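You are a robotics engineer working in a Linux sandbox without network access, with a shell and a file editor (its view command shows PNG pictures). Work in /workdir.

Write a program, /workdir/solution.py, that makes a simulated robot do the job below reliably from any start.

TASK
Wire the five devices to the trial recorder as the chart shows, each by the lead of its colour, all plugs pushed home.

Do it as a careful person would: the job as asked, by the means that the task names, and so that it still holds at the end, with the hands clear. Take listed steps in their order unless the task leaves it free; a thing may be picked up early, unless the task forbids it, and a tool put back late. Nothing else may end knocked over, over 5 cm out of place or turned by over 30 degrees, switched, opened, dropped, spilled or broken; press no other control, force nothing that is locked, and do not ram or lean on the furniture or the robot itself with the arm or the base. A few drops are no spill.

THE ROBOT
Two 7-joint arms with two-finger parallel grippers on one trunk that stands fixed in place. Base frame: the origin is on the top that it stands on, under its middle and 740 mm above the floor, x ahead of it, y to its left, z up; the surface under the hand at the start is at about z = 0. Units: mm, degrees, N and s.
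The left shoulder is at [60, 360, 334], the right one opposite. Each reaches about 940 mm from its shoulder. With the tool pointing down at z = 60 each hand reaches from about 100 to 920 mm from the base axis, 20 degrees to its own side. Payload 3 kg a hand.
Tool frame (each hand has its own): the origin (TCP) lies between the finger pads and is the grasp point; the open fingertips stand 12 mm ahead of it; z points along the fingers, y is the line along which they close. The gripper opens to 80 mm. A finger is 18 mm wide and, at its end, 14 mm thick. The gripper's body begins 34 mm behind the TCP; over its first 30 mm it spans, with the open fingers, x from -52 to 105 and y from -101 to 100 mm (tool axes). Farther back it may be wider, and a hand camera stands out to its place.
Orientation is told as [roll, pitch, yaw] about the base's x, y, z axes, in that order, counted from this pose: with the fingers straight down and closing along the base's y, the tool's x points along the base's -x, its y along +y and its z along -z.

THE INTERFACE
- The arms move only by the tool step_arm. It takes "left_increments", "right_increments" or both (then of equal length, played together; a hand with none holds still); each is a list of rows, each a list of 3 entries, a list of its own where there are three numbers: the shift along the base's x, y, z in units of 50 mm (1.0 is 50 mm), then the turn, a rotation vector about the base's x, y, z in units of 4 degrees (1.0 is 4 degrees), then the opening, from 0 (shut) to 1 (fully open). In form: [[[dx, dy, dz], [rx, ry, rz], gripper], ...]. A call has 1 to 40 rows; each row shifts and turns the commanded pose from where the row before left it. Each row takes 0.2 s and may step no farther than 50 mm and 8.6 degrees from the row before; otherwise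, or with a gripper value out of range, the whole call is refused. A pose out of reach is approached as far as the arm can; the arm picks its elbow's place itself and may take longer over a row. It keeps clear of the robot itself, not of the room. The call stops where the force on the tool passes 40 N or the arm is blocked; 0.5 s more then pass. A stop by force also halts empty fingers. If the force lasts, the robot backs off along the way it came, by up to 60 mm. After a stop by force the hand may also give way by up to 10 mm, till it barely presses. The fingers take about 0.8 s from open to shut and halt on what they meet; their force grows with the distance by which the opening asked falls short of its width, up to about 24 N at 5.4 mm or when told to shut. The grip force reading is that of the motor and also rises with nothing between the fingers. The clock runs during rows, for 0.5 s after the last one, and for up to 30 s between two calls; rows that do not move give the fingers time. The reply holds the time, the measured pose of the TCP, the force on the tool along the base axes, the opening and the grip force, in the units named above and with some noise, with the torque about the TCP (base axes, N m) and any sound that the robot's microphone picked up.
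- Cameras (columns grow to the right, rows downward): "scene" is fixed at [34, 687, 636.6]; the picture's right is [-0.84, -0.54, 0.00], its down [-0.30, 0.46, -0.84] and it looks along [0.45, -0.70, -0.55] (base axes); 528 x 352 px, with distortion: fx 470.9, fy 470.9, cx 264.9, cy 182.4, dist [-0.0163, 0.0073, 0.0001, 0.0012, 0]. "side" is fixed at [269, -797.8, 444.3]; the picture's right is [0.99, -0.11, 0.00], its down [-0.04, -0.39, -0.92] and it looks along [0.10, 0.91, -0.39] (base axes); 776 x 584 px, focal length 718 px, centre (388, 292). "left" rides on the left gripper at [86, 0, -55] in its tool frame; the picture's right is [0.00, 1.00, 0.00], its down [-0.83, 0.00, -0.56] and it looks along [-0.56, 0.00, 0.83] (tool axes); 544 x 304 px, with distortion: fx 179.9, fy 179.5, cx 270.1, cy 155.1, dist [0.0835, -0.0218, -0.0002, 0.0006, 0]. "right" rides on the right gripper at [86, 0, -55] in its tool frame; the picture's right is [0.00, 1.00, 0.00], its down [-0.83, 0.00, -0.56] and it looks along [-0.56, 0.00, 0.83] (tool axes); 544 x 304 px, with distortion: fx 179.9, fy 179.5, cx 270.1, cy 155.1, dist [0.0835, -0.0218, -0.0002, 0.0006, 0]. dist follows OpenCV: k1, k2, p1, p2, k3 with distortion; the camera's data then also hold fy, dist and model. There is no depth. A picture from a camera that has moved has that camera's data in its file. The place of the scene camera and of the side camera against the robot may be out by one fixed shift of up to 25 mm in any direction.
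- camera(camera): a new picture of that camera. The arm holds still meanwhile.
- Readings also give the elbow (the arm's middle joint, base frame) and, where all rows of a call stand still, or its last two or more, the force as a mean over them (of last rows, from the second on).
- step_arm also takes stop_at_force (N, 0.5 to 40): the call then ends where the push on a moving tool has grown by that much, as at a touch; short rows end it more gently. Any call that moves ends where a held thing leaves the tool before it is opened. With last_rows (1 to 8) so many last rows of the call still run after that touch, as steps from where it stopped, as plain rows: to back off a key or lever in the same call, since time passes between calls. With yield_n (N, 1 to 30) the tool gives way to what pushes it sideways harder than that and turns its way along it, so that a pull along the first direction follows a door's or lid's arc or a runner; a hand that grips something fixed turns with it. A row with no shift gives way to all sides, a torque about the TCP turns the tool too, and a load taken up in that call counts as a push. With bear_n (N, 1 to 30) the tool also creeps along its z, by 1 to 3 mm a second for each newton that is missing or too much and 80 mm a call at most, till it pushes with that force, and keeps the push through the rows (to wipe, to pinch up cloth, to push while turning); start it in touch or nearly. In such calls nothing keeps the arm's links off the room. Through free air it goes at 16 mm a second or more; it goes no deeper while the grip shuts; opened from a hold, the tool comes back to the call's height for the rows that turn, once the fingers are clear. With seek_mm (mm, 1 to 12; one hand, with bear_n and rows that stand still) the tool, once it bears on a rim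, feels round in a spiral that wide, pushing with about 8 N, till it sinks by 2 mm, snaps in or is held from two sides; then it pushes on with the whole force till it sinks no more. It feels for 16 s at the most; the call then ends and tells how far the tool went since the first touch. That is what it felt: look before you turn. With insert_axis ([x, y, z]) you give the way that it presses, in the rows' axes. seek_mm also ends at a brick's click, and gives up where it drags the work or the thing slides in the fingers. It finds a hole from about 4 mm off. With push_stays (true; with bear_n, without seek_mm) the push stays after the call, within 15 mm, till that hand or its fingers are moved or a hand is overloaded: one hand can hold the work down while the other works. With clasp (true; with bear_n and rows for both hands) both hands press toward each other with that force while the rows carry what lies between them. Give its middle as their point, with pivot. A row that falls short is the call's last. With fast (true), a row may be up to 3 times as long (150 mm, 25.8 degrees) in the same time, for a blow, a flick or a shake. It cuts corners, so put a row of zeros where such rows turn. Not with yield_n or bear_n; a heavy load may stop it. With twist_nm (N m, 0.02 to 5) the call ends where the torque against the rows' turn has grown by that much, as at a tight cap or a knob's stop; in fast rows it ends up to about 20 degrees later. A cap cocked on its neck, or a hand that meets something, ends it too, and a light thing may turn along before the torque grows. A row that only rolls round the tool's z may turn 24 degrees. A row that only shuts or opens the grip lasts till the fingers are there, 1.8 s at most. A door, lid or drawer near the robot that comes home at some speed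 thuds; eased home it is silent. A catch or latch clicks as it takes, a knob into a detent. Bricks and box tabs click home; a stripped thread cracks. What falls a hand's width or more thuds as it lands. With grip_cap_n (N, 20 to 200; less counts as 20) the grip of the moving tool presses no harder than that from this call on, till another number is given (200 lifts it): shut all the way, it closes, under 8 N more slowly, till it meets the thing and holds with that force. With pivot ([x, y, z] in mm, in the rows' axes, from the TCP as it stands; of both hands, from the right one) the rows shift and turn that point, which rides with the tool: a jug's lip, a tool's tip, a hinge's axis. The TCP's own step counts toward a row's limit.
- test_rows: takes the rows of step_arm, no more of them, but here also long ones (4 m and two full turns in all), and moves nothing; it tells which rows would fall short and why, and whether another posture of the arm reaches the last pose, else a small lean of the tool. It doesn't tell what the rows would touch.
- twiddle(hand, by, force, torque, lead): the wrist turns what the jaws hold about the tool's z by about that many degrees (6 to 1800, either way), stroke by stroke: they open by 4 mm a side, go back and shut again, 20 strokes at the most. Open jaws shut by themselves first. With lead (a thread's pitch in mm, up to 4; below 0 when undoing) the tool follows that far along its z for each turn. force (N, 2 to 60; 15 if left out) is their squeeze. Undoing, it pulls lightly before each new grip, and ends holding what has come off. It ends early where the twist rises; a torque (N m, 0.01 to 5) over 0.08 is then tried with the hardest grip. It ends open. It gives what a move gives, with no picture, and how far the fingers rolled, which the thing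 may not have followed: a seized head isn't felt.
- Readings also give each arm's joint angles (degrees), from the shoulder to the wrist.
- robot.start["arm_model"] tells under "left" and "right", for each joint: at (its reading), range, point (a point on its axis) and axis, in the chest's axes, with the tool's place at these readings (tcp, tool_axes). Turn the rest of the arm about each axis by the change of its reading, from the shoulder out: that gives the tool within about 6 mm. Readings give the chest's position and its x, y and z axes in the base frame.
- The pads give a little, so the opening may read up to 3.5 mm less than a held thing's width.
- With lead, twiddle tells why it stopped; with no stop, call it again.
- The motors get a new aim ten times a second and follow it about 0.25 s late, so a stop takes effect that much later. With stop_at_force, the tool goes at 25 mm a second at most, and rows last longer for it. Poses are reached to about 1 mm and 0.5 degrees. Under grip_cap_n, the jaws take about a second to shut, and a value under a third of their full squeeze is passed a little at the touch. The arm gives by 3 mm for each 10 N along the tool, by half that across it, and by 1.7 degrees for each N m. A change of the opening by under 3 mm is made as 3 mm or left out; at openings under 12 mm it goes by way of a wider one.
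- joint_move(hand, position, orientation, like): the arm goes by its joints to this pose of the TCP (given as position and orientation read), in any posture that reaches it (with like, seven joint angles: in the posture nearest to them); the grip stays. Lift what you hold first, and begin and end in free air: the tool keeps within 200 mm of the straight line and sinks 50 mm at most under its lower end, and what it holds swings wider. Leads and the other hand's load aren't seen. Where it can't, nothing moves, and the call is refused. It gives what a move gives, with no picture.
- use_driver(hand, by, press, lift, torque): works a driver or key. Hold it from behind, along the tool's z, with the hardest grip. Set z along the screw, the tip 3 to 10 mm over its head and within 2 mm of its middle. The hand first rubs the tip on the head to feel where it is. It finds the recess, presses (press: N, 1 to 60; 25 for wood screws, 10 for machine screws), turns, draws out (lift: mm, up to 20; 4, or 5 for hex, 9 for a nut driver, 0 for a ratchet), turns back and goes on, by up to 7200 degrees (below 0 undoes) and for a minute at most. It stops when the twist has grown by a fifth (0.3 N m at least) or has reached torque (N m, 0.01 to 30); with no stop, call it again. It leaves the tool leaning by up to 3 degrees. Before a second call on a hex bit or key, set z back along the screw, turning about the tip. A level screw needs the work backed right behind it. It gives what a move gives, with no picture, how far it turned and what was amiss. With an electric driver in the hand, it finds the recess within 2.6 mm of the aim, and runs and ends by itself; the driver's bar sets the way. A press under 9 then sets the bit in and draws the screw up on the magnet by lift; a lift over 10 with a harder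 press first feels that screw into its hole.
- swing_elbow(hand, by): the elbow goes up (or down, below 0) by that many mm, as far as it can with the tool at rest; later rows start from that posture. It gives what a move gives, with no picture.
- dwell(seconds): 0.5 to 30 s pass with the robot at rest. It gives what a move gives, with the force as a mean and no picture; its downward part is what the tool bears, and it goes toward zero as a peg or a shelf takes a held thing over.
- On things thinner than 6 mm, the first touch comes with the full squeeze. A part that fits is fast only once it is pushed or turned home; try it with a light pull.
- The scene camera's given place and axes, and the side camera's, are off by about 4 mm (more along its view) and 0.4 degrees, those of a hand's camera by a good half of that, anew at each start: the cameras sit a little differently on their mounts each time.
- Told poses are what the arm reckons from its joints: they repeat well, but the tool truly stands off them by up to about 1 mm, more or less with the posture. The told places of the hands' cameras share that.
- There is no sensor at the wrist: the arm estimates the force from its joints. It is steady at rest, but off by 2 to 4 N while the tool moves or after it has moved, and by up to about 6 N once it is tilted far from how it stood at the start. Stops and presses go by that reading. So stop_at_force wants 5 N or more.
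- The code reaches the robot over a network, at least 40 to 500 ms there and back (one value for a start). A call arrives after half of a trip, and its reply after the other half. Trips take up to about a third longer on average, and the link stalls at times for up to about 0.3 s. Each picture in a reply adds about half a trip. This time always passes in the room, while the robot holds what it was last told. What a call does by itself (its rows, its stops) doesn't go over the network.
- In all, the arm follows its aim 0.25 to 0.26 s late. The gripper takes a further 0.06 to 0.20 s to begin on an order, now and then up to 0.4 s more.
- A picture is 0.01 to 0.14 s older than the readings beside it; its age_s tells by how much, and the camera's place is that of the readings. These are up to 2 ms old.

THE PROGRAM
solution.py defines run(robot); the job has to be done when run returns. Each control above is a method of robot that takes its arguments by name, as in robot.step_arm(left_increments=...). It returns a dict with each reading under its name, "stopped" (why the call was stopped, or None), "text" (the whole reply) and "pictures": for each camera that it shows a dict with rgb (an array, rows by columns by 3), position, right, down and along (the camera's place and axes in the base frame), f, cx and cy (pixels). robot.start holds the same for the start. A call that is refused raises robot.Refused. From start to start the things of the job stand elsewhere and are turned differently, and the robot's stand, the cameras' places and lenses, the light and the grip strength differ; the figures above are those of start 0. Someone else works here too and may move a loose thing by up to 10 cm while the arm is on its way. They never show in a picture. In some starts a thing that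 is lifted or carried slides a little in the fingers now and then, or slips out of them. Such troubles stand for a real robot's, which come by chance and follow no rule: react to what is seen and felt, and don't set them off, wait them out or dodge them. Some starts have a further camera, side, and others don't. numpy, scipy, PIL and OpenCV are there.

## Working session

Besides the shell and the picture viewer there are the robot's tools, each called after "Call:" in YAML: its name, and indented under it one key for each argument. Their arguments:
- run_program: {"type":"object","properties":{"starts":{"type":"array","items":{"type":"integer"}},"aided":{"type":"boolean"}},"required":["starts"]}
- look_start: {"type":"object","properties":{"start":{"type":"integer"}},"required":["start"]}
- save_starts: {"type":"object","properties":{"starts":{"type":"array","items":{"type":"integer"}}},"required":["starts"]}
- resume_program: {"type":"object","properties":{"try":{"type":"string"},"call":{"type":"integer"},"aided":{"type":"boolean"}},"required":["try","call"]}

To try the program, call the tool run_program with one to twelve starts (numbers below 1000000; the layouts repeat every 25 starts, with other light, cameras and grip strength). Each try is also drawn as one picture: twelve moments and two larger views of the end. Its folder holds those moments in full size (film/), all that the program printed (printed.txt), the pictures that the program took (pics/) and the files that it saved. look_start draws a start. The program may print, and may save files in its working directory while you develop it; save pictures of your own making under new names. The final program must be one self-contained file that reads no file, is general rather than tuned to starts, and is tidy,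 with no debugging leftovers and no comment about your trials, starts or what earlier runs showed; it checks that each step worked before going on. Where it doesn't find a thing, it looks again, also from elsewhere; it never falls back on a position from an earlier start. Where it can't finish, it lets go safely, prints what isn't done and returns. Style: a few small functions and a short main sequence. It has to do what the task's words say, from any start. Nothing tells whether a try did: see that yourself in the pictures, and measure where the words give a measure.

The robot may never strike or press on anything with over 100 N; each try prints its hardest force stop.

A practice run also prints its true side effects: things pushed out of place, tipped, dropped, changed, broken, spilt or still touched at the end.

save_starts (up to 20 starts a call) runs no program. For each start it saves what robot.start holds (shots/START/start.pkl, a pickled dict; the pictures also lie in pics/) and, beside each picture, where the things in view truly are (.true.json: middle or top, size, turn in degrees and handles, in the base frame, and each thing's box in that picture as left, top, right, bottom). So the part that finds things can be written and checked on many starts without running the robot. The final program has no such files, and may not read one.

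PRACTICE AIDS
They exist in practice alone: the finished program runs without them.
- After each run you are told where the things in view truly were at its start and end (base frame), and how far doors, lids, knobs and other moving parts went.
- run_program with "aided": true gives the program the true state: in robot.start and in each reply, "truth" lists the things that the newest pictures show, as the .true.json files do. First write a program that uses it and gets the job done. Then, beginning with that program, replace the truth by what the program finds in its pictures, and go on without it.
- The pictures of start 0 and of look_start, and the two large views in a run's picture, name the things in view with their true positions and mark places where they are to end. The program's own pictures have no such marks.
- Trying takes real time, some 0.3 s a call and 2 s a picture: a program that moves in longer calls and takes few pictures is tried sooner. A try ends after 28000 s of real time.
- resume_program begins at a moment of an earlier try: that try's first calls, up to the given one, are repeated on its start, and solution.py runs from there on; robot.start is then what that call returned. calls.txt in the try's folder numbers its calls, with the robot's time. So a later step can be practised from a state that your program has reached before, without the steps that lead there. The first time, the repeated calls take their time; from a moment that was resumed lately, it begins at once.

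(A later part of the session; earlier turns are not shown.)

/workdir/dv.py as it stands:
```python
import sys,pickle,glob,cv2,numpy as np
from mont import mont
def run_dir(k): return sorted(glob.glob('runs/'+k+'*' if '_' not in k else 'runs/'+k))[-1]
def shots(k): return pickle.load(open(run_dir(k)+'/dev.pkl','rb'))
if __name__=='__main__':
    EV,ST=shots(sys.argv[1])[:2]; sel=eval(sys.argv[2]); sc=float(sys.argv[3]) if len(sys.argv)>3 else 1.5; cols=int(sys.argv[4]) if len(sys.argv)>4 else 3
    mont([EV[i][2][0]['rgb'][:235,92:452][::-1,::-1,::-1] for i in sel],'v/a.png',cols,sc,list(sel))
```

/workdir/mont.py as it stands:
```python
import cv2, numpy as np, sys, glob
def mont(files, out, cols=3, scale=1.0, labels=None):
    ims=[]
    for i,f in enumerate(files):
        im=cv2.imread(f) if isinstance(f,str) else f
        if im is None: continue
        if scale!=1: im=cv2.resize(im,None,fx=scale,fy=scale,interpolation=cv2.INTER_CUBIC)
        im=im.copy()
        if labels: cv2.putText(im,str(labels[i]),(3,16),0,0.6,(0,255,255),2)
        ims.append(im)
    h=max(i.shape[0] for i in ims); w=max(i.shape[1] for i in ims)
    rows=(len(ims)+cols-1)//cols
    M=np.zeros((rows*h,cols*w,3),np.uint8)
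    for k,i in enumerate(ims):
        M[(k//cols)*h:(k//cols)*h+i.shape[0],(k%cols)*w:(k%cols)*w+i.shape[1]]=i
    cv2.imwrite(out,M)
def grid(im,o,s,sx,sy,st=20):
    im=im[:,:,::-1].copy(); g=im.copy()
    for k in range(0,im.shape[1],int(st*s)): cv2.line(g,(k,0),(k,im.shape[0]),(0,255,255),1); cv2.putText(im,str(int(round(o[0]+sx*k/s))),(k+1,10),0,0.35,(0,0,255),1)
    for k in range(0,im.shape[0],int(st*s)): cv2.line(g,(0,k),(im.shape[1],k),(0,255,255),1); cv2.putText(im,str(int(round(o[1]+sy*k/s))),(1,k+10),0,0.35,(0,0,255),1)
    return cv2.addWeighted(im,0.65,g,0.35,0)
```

```bash
cd /workdir; python rp.py 013_start2:55 013_start4:47 013_start6:54 013_start1:57 013_start0:42 013_start4:44 013_start1:33 013_start2:45
```

```text
013_start2:55 0.5s home {'rMIC': np.float64(-0.5), 'dMIC': np.float64(-1.0), 'dSTOP': np.float64(-2.5), 'rSTOP': np.float64(-1.0), 'rHEAT': np.float64(-2.5), 'dHEAT': np.float64(-2.0), 'rCAM': np.float64(0.0)}
    left blue (273,253) yaw56 skew0 lean22 hold26 op31 crowd0.00 cost123 -> devCAM
    left black (334,-167) yaw7 skew0 lean6 hold114 op18 crowd0.00 cost733 -> None
    left black (339,-214) yaw5 skew0 lean6 hold124 op18 crowd0.00 cost747 -> None
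013_start4:47 0.3s home {'rSCREEN': np.float64(0.0), 'dHEAT': np.float64(-2.5), 'rHEAT': np.float64(-4.0), 'dCAM': np.float64(-2.0), 'rCAM': np.float64(0.0), 'rSTOP': np.float64(0.5), 'dSTOP': np.float64(-3.0), 'dMIC': np.float64(-2.5)}
    left green (361,9) yaw-26 skew0 lean10 hold26 op29 crowd0.23 cost1217 -> None
    right black (396,-222) yaw-42 skew0 lean6 hold124 op18 crowd0.00 cost738 -> None
013_start6:54 0.2s home {'rHEAT': np.float64(-2.0), 'dCAM': np.float64(0.0), 'rCAM': np.float64(1.0), 'dHEAT': np.float64(0.0), 'dMIC': np.float64(-0.5), 'rMIC': np.float64(0.5), 'rSCREEN': np.float64(-0.5), 'rSTOP': np.float64(0.0), 'dSTOP': np.float64(-2.5)}
    right black (366,-184) yaw-14 skew0 lean6 hold124 op18 crowd0.00 cost759 -> None
013_start1:57 0.3s home {'rMIC': np.float64(0.0), 'dMIC': np.float64(-0.5), 'dHEAT': np.float64(-0.5), 'rHEAT': np.float64(-1.0), 'rCAM': np.float64(0.0), 'rSTOP': np.float64(-0.5), 'dSTOP': np.float64(-4.5), 'rSCREEN': np.float64(-1.0)}
    left blue (280,271) yaw61 skew0 lean22 hold26 op31 crowd0.00 cost148 -> devCAM
    right black (342,-107) yaw-30 skew0 lean6 hold104 op18 crowd0.00 cost712 -> None
013_start0:42 0.710357990361308 left green (364,115) yaw17 skew0 lean6 hold84 op18 crowd0.00 cost668 -> None
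013_start4:44 0.3s home {'rSCREEN': np.float64(0.5), 'dHEAT': np.float64(-3.5), 'rHEAT': np.float64(-4.0), 'dCAM': np.float64(-2.5), 'rCAM': np.float64(0.5), 'rSTOP': np.float64(1.0), 'dSTOP': np.float64(-2.5), 'dMIC': np.float64(-3.0)}
    left green (353,40) yaw-40 skew0 lean6 hold84 op18 crowd0.00 cost671 -> None
    right black (396,-222) yaw-42 skew0 lean6 hold124 op18 crowd0.00 cost738 -> None
013_start1:33 0.9283496049523823 left blue (288,250) yaw88 skew0 lean22 hold26 op31 crowd0.00 cost105 -> devCAM
013_start2:45 0.5s home {'rMIC': np.float64(0.0), 'dMIC': np.float64(-1.0), 'dSTOP': np.float64(-2.5), 'rSTOP': np.float64(-1.5), 'rHEAT': np.float64(-2.0), 'dHEAT': np.float64(-1.5), 'rCAM': np.float64(0.0)}
    left blue (273,253) yaw56 skew0 lean22 hold26 op31 crowd0.00 cost123 -> devCAM
    left black (334,-167) yaw6 skew0 lean6 hold124 op18 crowd0.00 cost745 -> None
    left black (339,-214) yaw6 skew0 lean6 hold124 op18 crowd0.00 cost747 -> None
```

View /workdir/v/a.png

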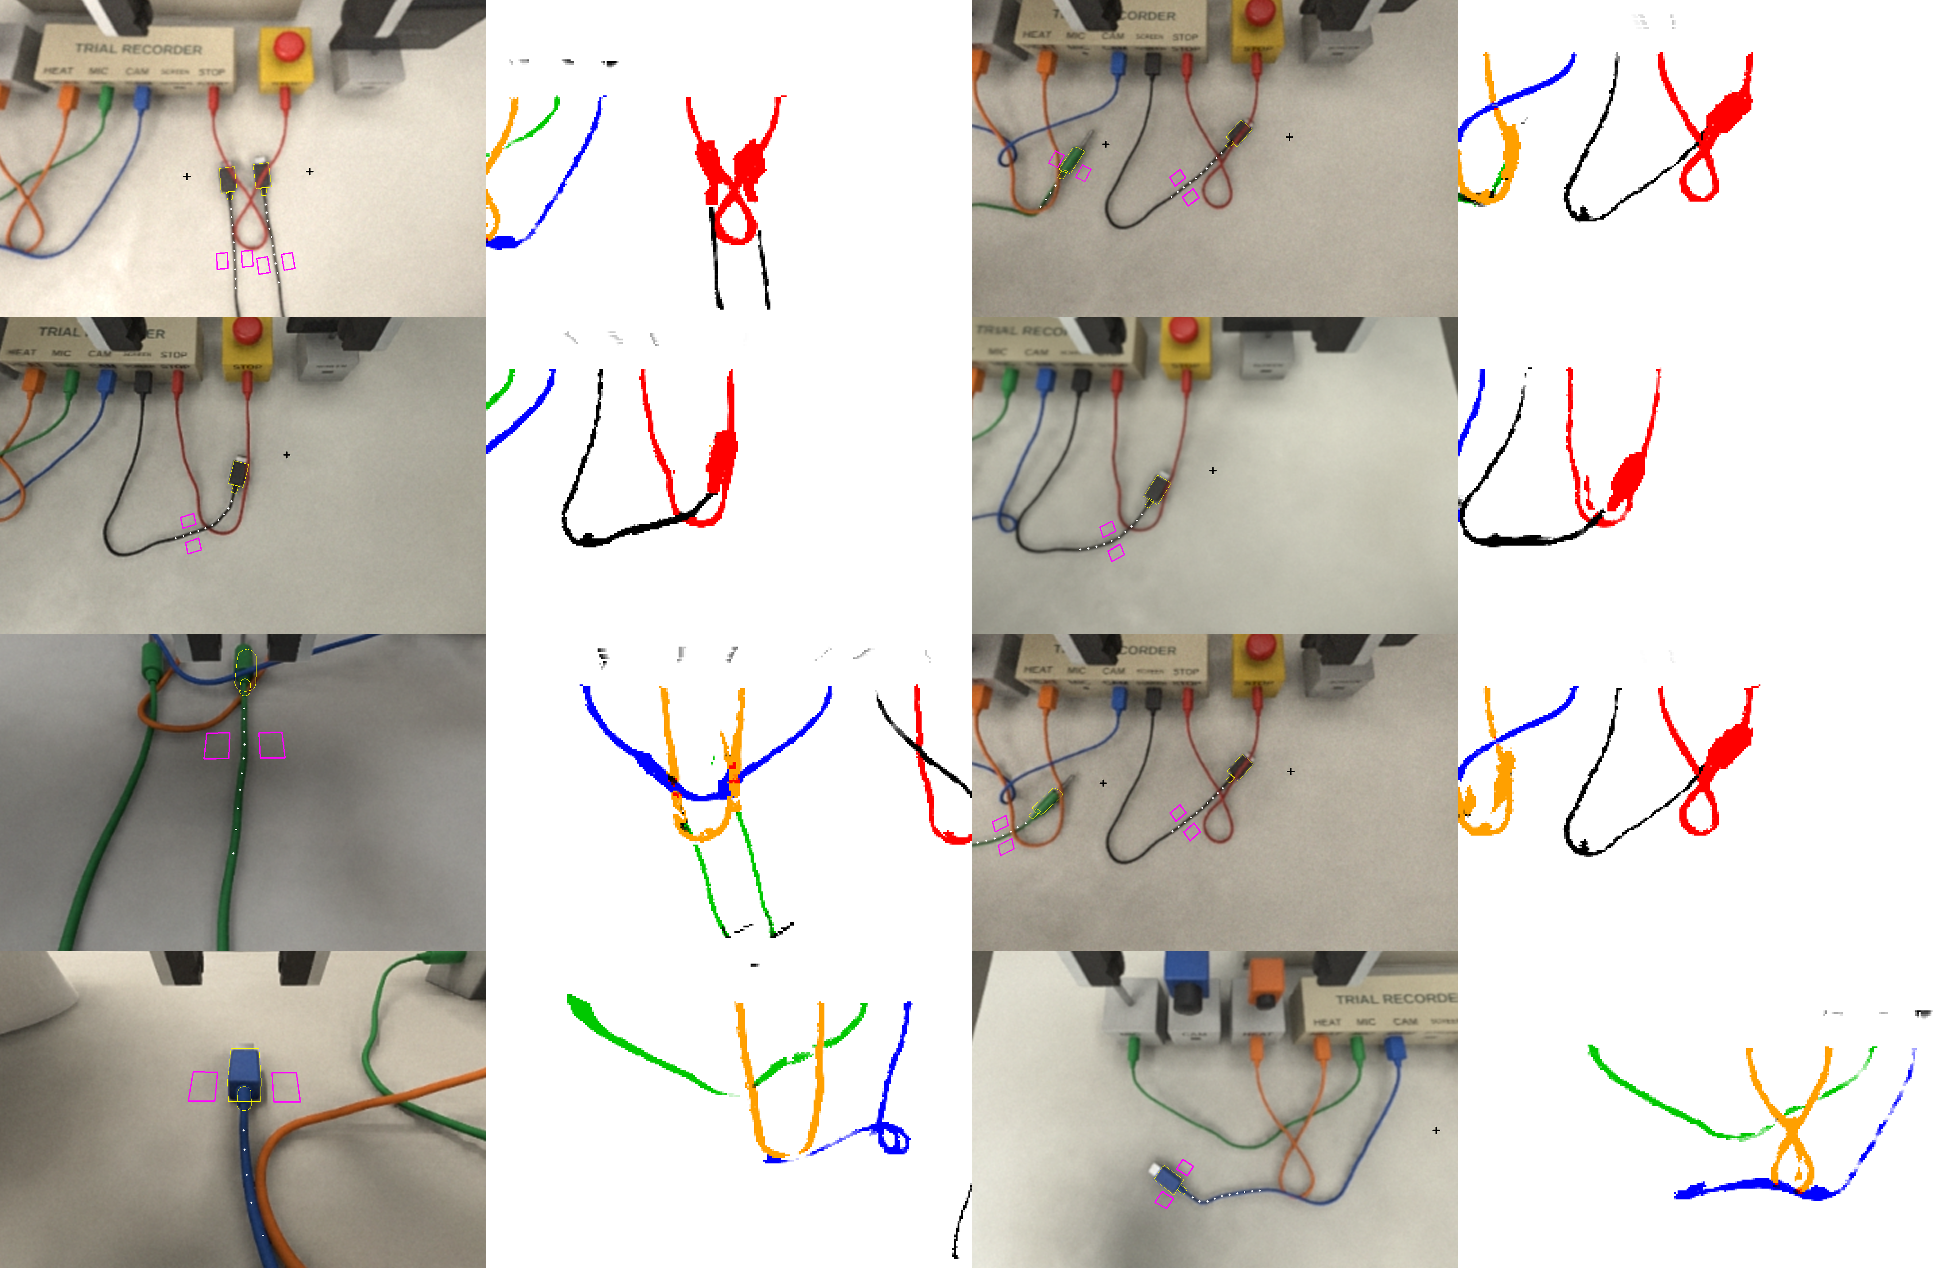

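```bash
cd /workdir; python - <<'E'
from dv import *
ims=[];lab=[]
for run,sel in (('013_start7',[8,12,20,24,36,57,63,70,73,78,83,86]),('013_start10',[8,32,43,46,50,55]),('013_start0',[52,59,62,66]),('013_start5',[8,53])):
    EV,ST=shots(run)[:2]
    for i in sel: ims.append(EV[i][2][0]['rgb'][20:205,150:450][::-1,::-1,::-1]); lab.append(run[9:]+':'+str(i))
mont(ims,'v/a.png',4,1.6,lab)
E
```

```text
(no output)
```

View /workdir/v/a.png

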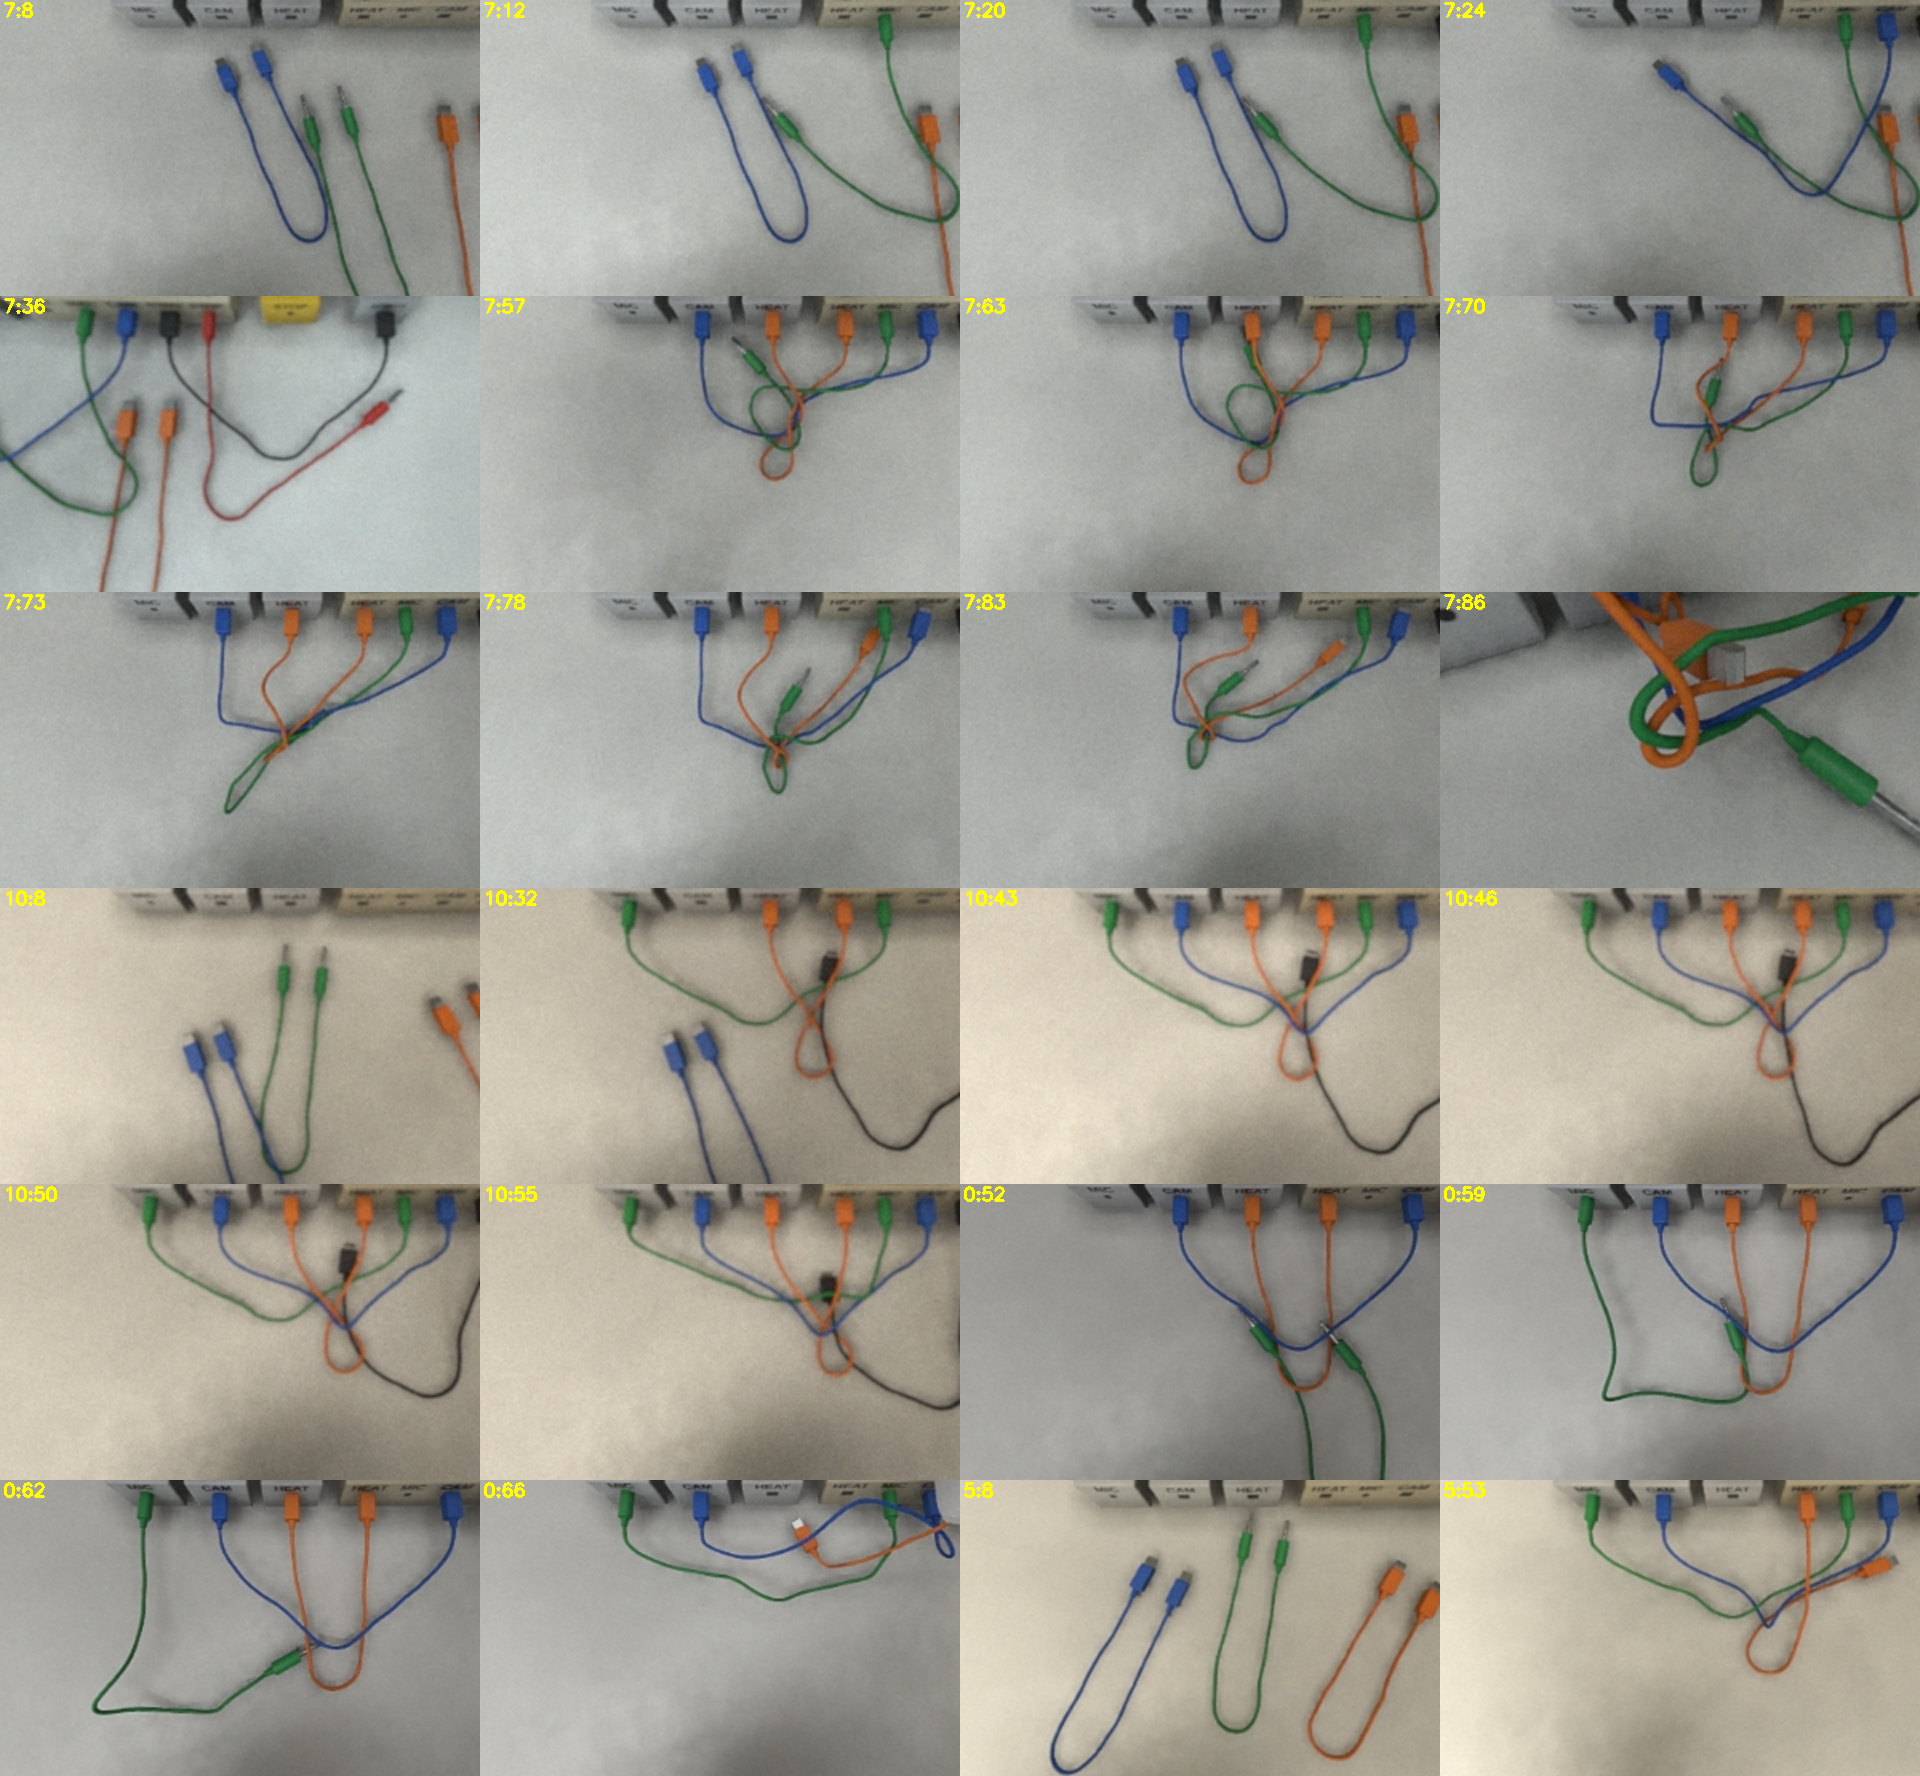

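```bash
cd /workdir && cat p1.py
```

```text
"""Wires the five devices to the trial recorder, each by the lead of its colour.

Both hand cameras are calibrated on the finger pads and then find the row of sockets.  After
that the program repeats: look over the table, choose the plug that is easiest to take, and
either plug it in or first lay it where it can be taken properly.  Units are mm and degrees.
"""
from collections import namedtuple
from functools import cached_property
from itertools import product

import cv2
import numpy as np
from scipy.ndimage import map_coordinates
from scipy.optimize import least_squares
from scipy.spatial import ConvexHull
from scipy.spatial.transform import Rotation
from scipy.special import expit

# ---------------------------------------------------------------- the equipment

Kind = namedtuple("Kind", "width height tip round hole")
JACK = Kind(15.0, 15.0, 30.0, True, (7.5, 7.5))
SQUARE = Kind(17.0, 14.0, 13.0, False, (13.0, 10.5))
FLAT = Kind(21.0, 12.0, 9.0, False, (15.0, 6.0))
BODY, CORD = 32.0, 4.0      # the length of a plug's body, the thickness of a cord
KIND = {"green": JACK, "blue": SQUARE, "orange": SQUARE, "red": JACK, "black": FLAT}
# A colour's range of hue, and the saturation of a pixel that it half covers.
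HUE = {"green": (90, 175, 0.27), "blue": (190, 260, 0.34), "orange": (11, 40, 0.38), "red": (-25, 11, 0.35)}
CHART = {"MIC": "green", "CAM": "blue", "HEAT": "orange", "STOP": "red", "SCREEN": "black"}

# A socket: its place along the row from the recorder's middle, and how far the hand has to
# lean back and how far back it has to hold the plug to stay clear of what stands above.
Socket = namedtuple("Socket", "unit label along lean hold")
SOCKETS = [Socket("device", "MIC", 355, 10, 16), Socket("device", "CAM", 270, 22, 26),
           Socket("device", "HEAT", 185, 16, 26), Socket("recorder", "HEAT", 96, 4, 16),
           Socket("recorder", "MIC", 48, 4, 16), Socket("recorder", "CAM", 0, 4, 16),
           Socket("recorder", "SCREEN", -48, 4, 16), Socket("recorder", "STOP", -96, 4, 16),
           Socket("device", "STOP", -195, 16, 21), Socket("device", "SCREEN", -310, 10, 16)]
SOCKET_HEIGHT = 34.8
# Cases, lenses, posts, button and monitor, as boxes (low corner, high corner) along the row.
FITTINGS = np.array([[[0, -347, -9], [90, 392, 63]], [[0, 248, 110], [90, 292, 158]],
                     [[14, 160, 0], [90, 380, 202]], [[14, -220, 0], [90, -170, 95]],
                     [[28, -392, 0], [90, -228, 178]], [[115, -330, 0], [330, 330, 350]]], float)

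# ---------------------------------------------------------------- the hand

DOWN = np.diag([-1.0, 1.0, -1.0])
UP = np.array([0.0, 0.0, 1.0])
CAMERA_AT = np.array([86.0, 0.0, -55.0])
CAMERA_AXES = np.array([[0, 1, 0], [-0.8272, 0, -0.5619], [-0.5619, 0, 0.8272]])
FINGER_ROW = 196        # the fingers show in the picture from this row on
PAD_OUTLINE = np.array([[6.6, 41, 10.6], [6.6, 50.8, 10.6], [6.6, 50.8, -3.8],
                        [-13.2, 50.8, -3.8], [-13.2, 41, -3.8]])
STILL = (np.zeros(3), np.zeros(3))
GENTLY = {"stop_at_force": 10}

Pose = namedtuple("Pose", "at axes")
Plug = namedtuple("Plug", "colour at yaw fit view")      # at: the middle of its body
Grasp = namedtuple("Grasp", "cost hand plug pose skew lean hold width opening crowd socket")


def heading(yaw):
    return np.array([np.cos(np.radians(yaw)), np.sin(np.radians(yaw)), 0.0])


def turned(yaw):
    return np.array([heading(yaw), heading(yaw + 90), UP])


def wrap(angle):
    return (angle + 180) % 360 - 180


def attitude(yaw=0.0, lean=0.0):
    """Tool axes with the camera behind the fingers and the fingers leaning ahead."""
    return Rotation.from_euler("ZY", [yaw, -lean], degrees=True).as_matrix() @ DOWN


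# ---------------------------------------------------------------- seeing

class View:
    """A hand camera's picture together with the place that it was taken from."""

    def __init__(self, picture, position, axes):
        self.picture, self.rgb, self.at, self.axes = picture, picture["rgb"], position, axes

    @cached_property
    def masks(self):
        return colour_masks(self)

    def project(self, points):
        c = self.picture
        k1, k2, p1, p2, _ = c["dist"]
        q = (np.asarray(points, float) - self.at) @ self.axes.T
        depth = np.maximum(q[..., 2], np.hypot(q[..., 0], q[..., 1]) / 1.75)
        x, y = q[..., 0] / depth, q[..., 1] / depth
        r2 = x * x + y * y
        gain = 1 + k1 * r2 + k2 * r2 * r2
        u = x * gain + 2 * p1 * x * y + p2 * (r2 + 2 * x * x)
        v = y * gain + 2 * p2 * x * y + p1 * (r2 + 2 * y * y)
        return np.stack([c["f"] * u + c["cx"], c["fy"] * v + c["cy"]], -1)

    def sample(self, image, points):
        """The image's values at a sheet of points in space; zero outside the picture."""
        uv = self.project(points).astype(np.float32)
        return cv2.remap(image, uv[..., 0], uv[..., 1], cv2.INTER_LINEAR)

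    def cover(self, solids, grow=0):
        """The pixels that these convex solids cover."""
        mask = np.zeros(self.rgb.shape[:2], np.uint8)
        for corners in solids:
            cv2.fillConvexPoly(mask, cv2.convexHull(self.project(corners).round().astype(np.int32)), 1)
        return cv2.dilate(mask, np.ones((2 * grow + 1,) * 2, np.uint8)) > 0


def sheet(xs, ys, zs):
    """A two-dimensional grid of points; one of the three coordinates is a single number."""
    return np.stack(np.meshgrid(xs, ys, zs, indexing="ij"), -1).squeeze().astype(float)


TABLE = sheet(np.arange(150, 600, 2.0), np.arange(-560, 560, 2.0), 0)


def corners(low, high):
    return np.array(list(product(*zip(low, high))), float)


def camera_offset(pictures):
    """Where the camera truly sits on the hand, from the outline of the open pads."""
    greys = [cv2.GaussianBlur(p["rgb"].max(2).astype(np.float32), (0, 0), 0.8) for p in pictures]
    grey = np.max([g / np.median(g[170:260, 140:400]) for g in greys], 0)
    steps = np.linspace(0.2, 0.8, 7)[:, None]
    points = np.concatenate([a + steps * (b - a) for a, b in zip(PAD_OUTLINE, PAD_OUTLINE[1:])])
    tangents = np.repeat(np.diff(PAD_OUTLINE, axis=0), len(steps), 0)
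    points, tangents = np.r_[points, points * [1, -1, 1]], np.r_[tangents, tangents * [-1, 1, -1]]

    def outline(offset):
        view = View(pictures[0], CAMERA_AT + offset, CAMERA_AXES)
        uv = view.project(points)
        d = view.project(points + 0.01 * tangents) - uv
        return uv, np.c_[d[:, 1], -d[:, 0]] / np.linalg.norm(d, axis=1, keepdims=True)

    def contrast(uv, normal, half):
        outer, inner = (map_coordinates(grey, (uv + s * normal).T[::-1], order=1) for s in (half, -half))
        return (np.minimum(outer, 0.9) - inner).T

    tries = np.array(list(product(range(-6, 7), range(-6, 7), range(-14, 15, 2)))) @ CAMERA_AXES
    offset = max(tries, key=lambda t: contrast(*outline(t), 2.5).sum())
    for reach in (3, 2, 2):
        uv, normal = outline(offset)
        near = uv[:, None] + np.arange(-reach, reach, 0.1)[:, None] * normal[:, None]
        edge = near[np.arange(len(uv)), contrast(near, normal[:, None], 1.0).argmax(1)]
        offset = least_squares(lambda t: ((outline(t)[0] - edge) * normal).sum(1), offset,
                               loss="soft_l1", f_scale=0.3).x
    return offset


def match_hole(view, place, kind):
    """The middle of the socket's hole near this place, and how well its shape matches."""
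    step, (width, height) = 0.25, kind.hole
    ys, zs = np.arange(-20, 20, step), np.arange(-16, 16, step)
    patch = view.sample(view.rgb, place + sheet(0, ys, zs)).mean(2).astype(np.float32)
    a, b = np.meshgrid(*(np.arange(-s / 2 - 3.5, s / 2 + 3.6, step) for s in kind.hole), indexing="ij")
    rim = np.hypot(a, b) - width / 2 if kind.round else np.maximum(abs(a) - width / 2, abs(b) - height / 2)
    match = cv2.matchTemplate(patch, np.tanh(rim).astype(np.float32), cv2.TM_CCOEFF_NORMED)
    i, j = np.unravel_index(match.argmax(), match.shape)
    ray = place + [0, ys[i] - a[0, 0], zs[j] - b[0, 0]] - view.at
    return view.at + ray * (SOCKET_HEIGHT - view.at[2]) / ray[2], match.max()


def find_row(views):
    """The foot of the recorder's middle socket, or None unless the sockets show as expected."""
    along = np.array([[0, s.along, SOCKET_HEIGHT] for s in SOCKETS])
    origins = sheet(np.arange(440, 600, 1.5), np.arange(-250, 250, 1.5), 0)
    places = origins[:, :, None] + along
    total = count = 0
    for view in views:
        grey = np.log(view.rgb.mean(2) + 10).astype(np.float32)
        spots = (cv2.GaussianBlur(grey, (0, 0), 7) - cv2.GaussianBlur(grey, (0, 0), 2)).clip(-1, 0.4)
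        ahead = abs(places[..., 1] - view.at[1]) < 130
        total = total + ahead * map_coordinates(spots, view.project(places).T[::-1], order=1).T
        count = count + ahead
    score = (total / np.maximum(count, 1)).sum(-1)
    origin = origins[np.unravel_index(score.argmax(), score.shape)]
    found = []
    for socket, offset in zip(SOCKETS, along):
        view = min(views, key=lambda v: abs(v.at[1] - origin[1] - offset[1]))
        place, match = match_hole(view, origin + offset, KIND[CHART[socket.label]])
        if match > 0.8:
            found.append(place - offset)
    return np.median(found, 0) if len(found) >= 8 else None


def colour_masks(view):
    """For each lead, how much each pixel has its colour (0 to 1)."""
    rgb = cv2.GaussianBlur(view.rgb.astype(np.float32), (0, 0), 0.6)
    table = rgb[:FINGER_ROW, 130:410].reshape(-1, 3)
    table = table[table.sum(1) >= np.median(table.sum(1))]
    hue, saturation, value = cv2.split(cv2.cvtColor(rgb / np.median(table, 0), cv2.COLOR_RGB2HSV))
    hue = np.where(hue > 300, hue - 360, hue)
    size = int(40 * view.picture["f"] / view.at[2]) | 1
    shade = value / cv2.blur(cv2.morphologyEx(value, cv2.MORPH_CLOSE, np.ones((size, size))), (size, size))
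    masks = {colour: np.clip(saturation / half - 0.5, 0, 1) * (hue > low) * (hue <= high)
             for colour, (low, high, half) in HUE.items()}
    masks["black"] = np.clip((0.64 - shade) / 0.26, 0, 1) * np.clip((0.5 - saturation) / 0.15, 0, 1)
    return {colour: mask.astype(np.float32) for colour, mask in masks.items()}


def rod(start, end, radius):
    return np.array([[x, *(radius * heading(a)[:2])] for x in (start, end) for a in range(0, 360, 30)])


def shape(kind):
    """The corners of a plug's body, of its sleeve, of the first piece of its cord and of its tip."""
    half = np.array([BODY, kind.width, kind.height]) / 2
    body = rod(-half[0], half[0], half[1]) if kind.round else corners(-half, half)
    return body, rod(-26, -16, 3.5), rod(-38, -26, 2), rod(16, 16 + kind.tip, kind.hole[0] / 2 - 1)


SHAPE = {colour: shape(kind) for colour, kind in KIND.items()}


def solids(colour, at, yaw):
    return [at + solid @ turned(yaw) for solid in SHAPE[colour]]


def comparison(view, visible, colour, near):
    """A function that draws a plug about here and gives it with the picture's own pixels."""
    window = view.cover([near + corners([-38, -38, -7], [38, 38, 7])]) & visible
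    window &= sum(mask for other, mask in view.masks.items() if other not in (colour, "black")) < 0.5
    if window.sum() > 5000:
        window[::2] = window[:, ::2] = False
    pixels, seen = np.argwhere(window)[:, ::-1], view.masks[colour][window]

    def draw(at, yaw):
        hulls = [ConvexHull(view.project(solid)).equations for solid in solids(colour, at, yaw)[:3]]
        outside = np.min([(edges[:, :2] @ pixels.T + edges[:, 2:]).max(0) for edges in hulls], 0)
        return expit(-outside / 0.6), seen

    return draw


def agreement(drawn, seen):
    return (drawn * np.minimum(drawn, seen)).sum() / ((drawn ** 2).sum() + 5)


def fit_plug(view, visible, colour, near):
    """The lying plug whose outline best explains the coloured patch near this place."""
    draw, height = comparison(view, visible, colour, near), KIND[colour].height / 2

    def residual(q):
        return np.r_[np.subtract(*draw([q[0], q[1], height], q[2])), 0.05 * (q[:2] - near[:2])]

    yaw = min(range(-180, 180, 20), key=lambda a: (residual(np.r_[near[:2], a]) ** 2).sum())
    x, y, yaw = min((least_squares(residual, np.r_[near[:2], yaw + turn], x_scale=[1, 1, 4], ftol=1e-3, max_nfev=12)
                     for turn in (0, 90, 180, 270)), key=lambda result: result.cost).x
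    at = np.array([x, y, height])
    return Plug(colour, at, wrap(yaw), agreement(*draw(at, yaw)), view)


def find_plugs(view, visible, colour):
    """The loose plugs of this colour: patches on the table that are too thick to be cord."""
    level = TABLE + 7 * UP
    thick = cv2.blur(view.sample(view.masks[colour] * visible, level), (7, 7))
    thick[abs(level[..., 1] - view.at[1]) > 1.15 * view.at[2]] = 0
    plugs = []
    while thick.max() > 0.55 and len(plugs) < 4:
        near = level[np.unravel_index((thick + cv2.GaussianBlur(thick, (0, 0), 3)).argmax(), thick.shape)]
        plugs.append(fit_plug(view, visible, colour, near))
        explained = view.sample(view.cover(solids(*plugs[-1][:3]), 2).astype(np.uint8), level) > 0
        thick[explained | (np.linalg.norm(level - near, axis=2) < 12)] = 0
    return [plug for plug in plugs if plug.fit > 0.65]


def trace_cord(plug):
    """The points of the cord behind a plug that show, each with its heading toward the plug and
    its distance from the body's front."""
    mask, turns = cv2.GaussianBlur(plug.view.masks[plug.colour], (0, 0), 0.8), np.arange(-36, 37, 3)
    at, yaw, points, misses = plug.at - 28 * heading(plug.yaw), plug.yaw, [], 0
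    for distance in range(54, 150, 10):
        at = np.r_[at[:2], 3.5 if distance < 70 else CORD / 2]
        ahead = at - np.array([heading(yaw + turn) for turn in turns])[:, None] * np.arange(4, 19, 2)[:, None]
        seen = plug.view.sample(mask, ahead).mean(1)
        yaw += turns[((seen + 0.02) * (1 - (turns / 80) ** 2)).argmax()]
        at = at - 10 * heading(yaw)
        misses = misses + 1 if seen.max() < 0.05 else 0
        if misses > 2:
            break
        if not misses:
            points.append((at, yaw, distance))
    return points
```

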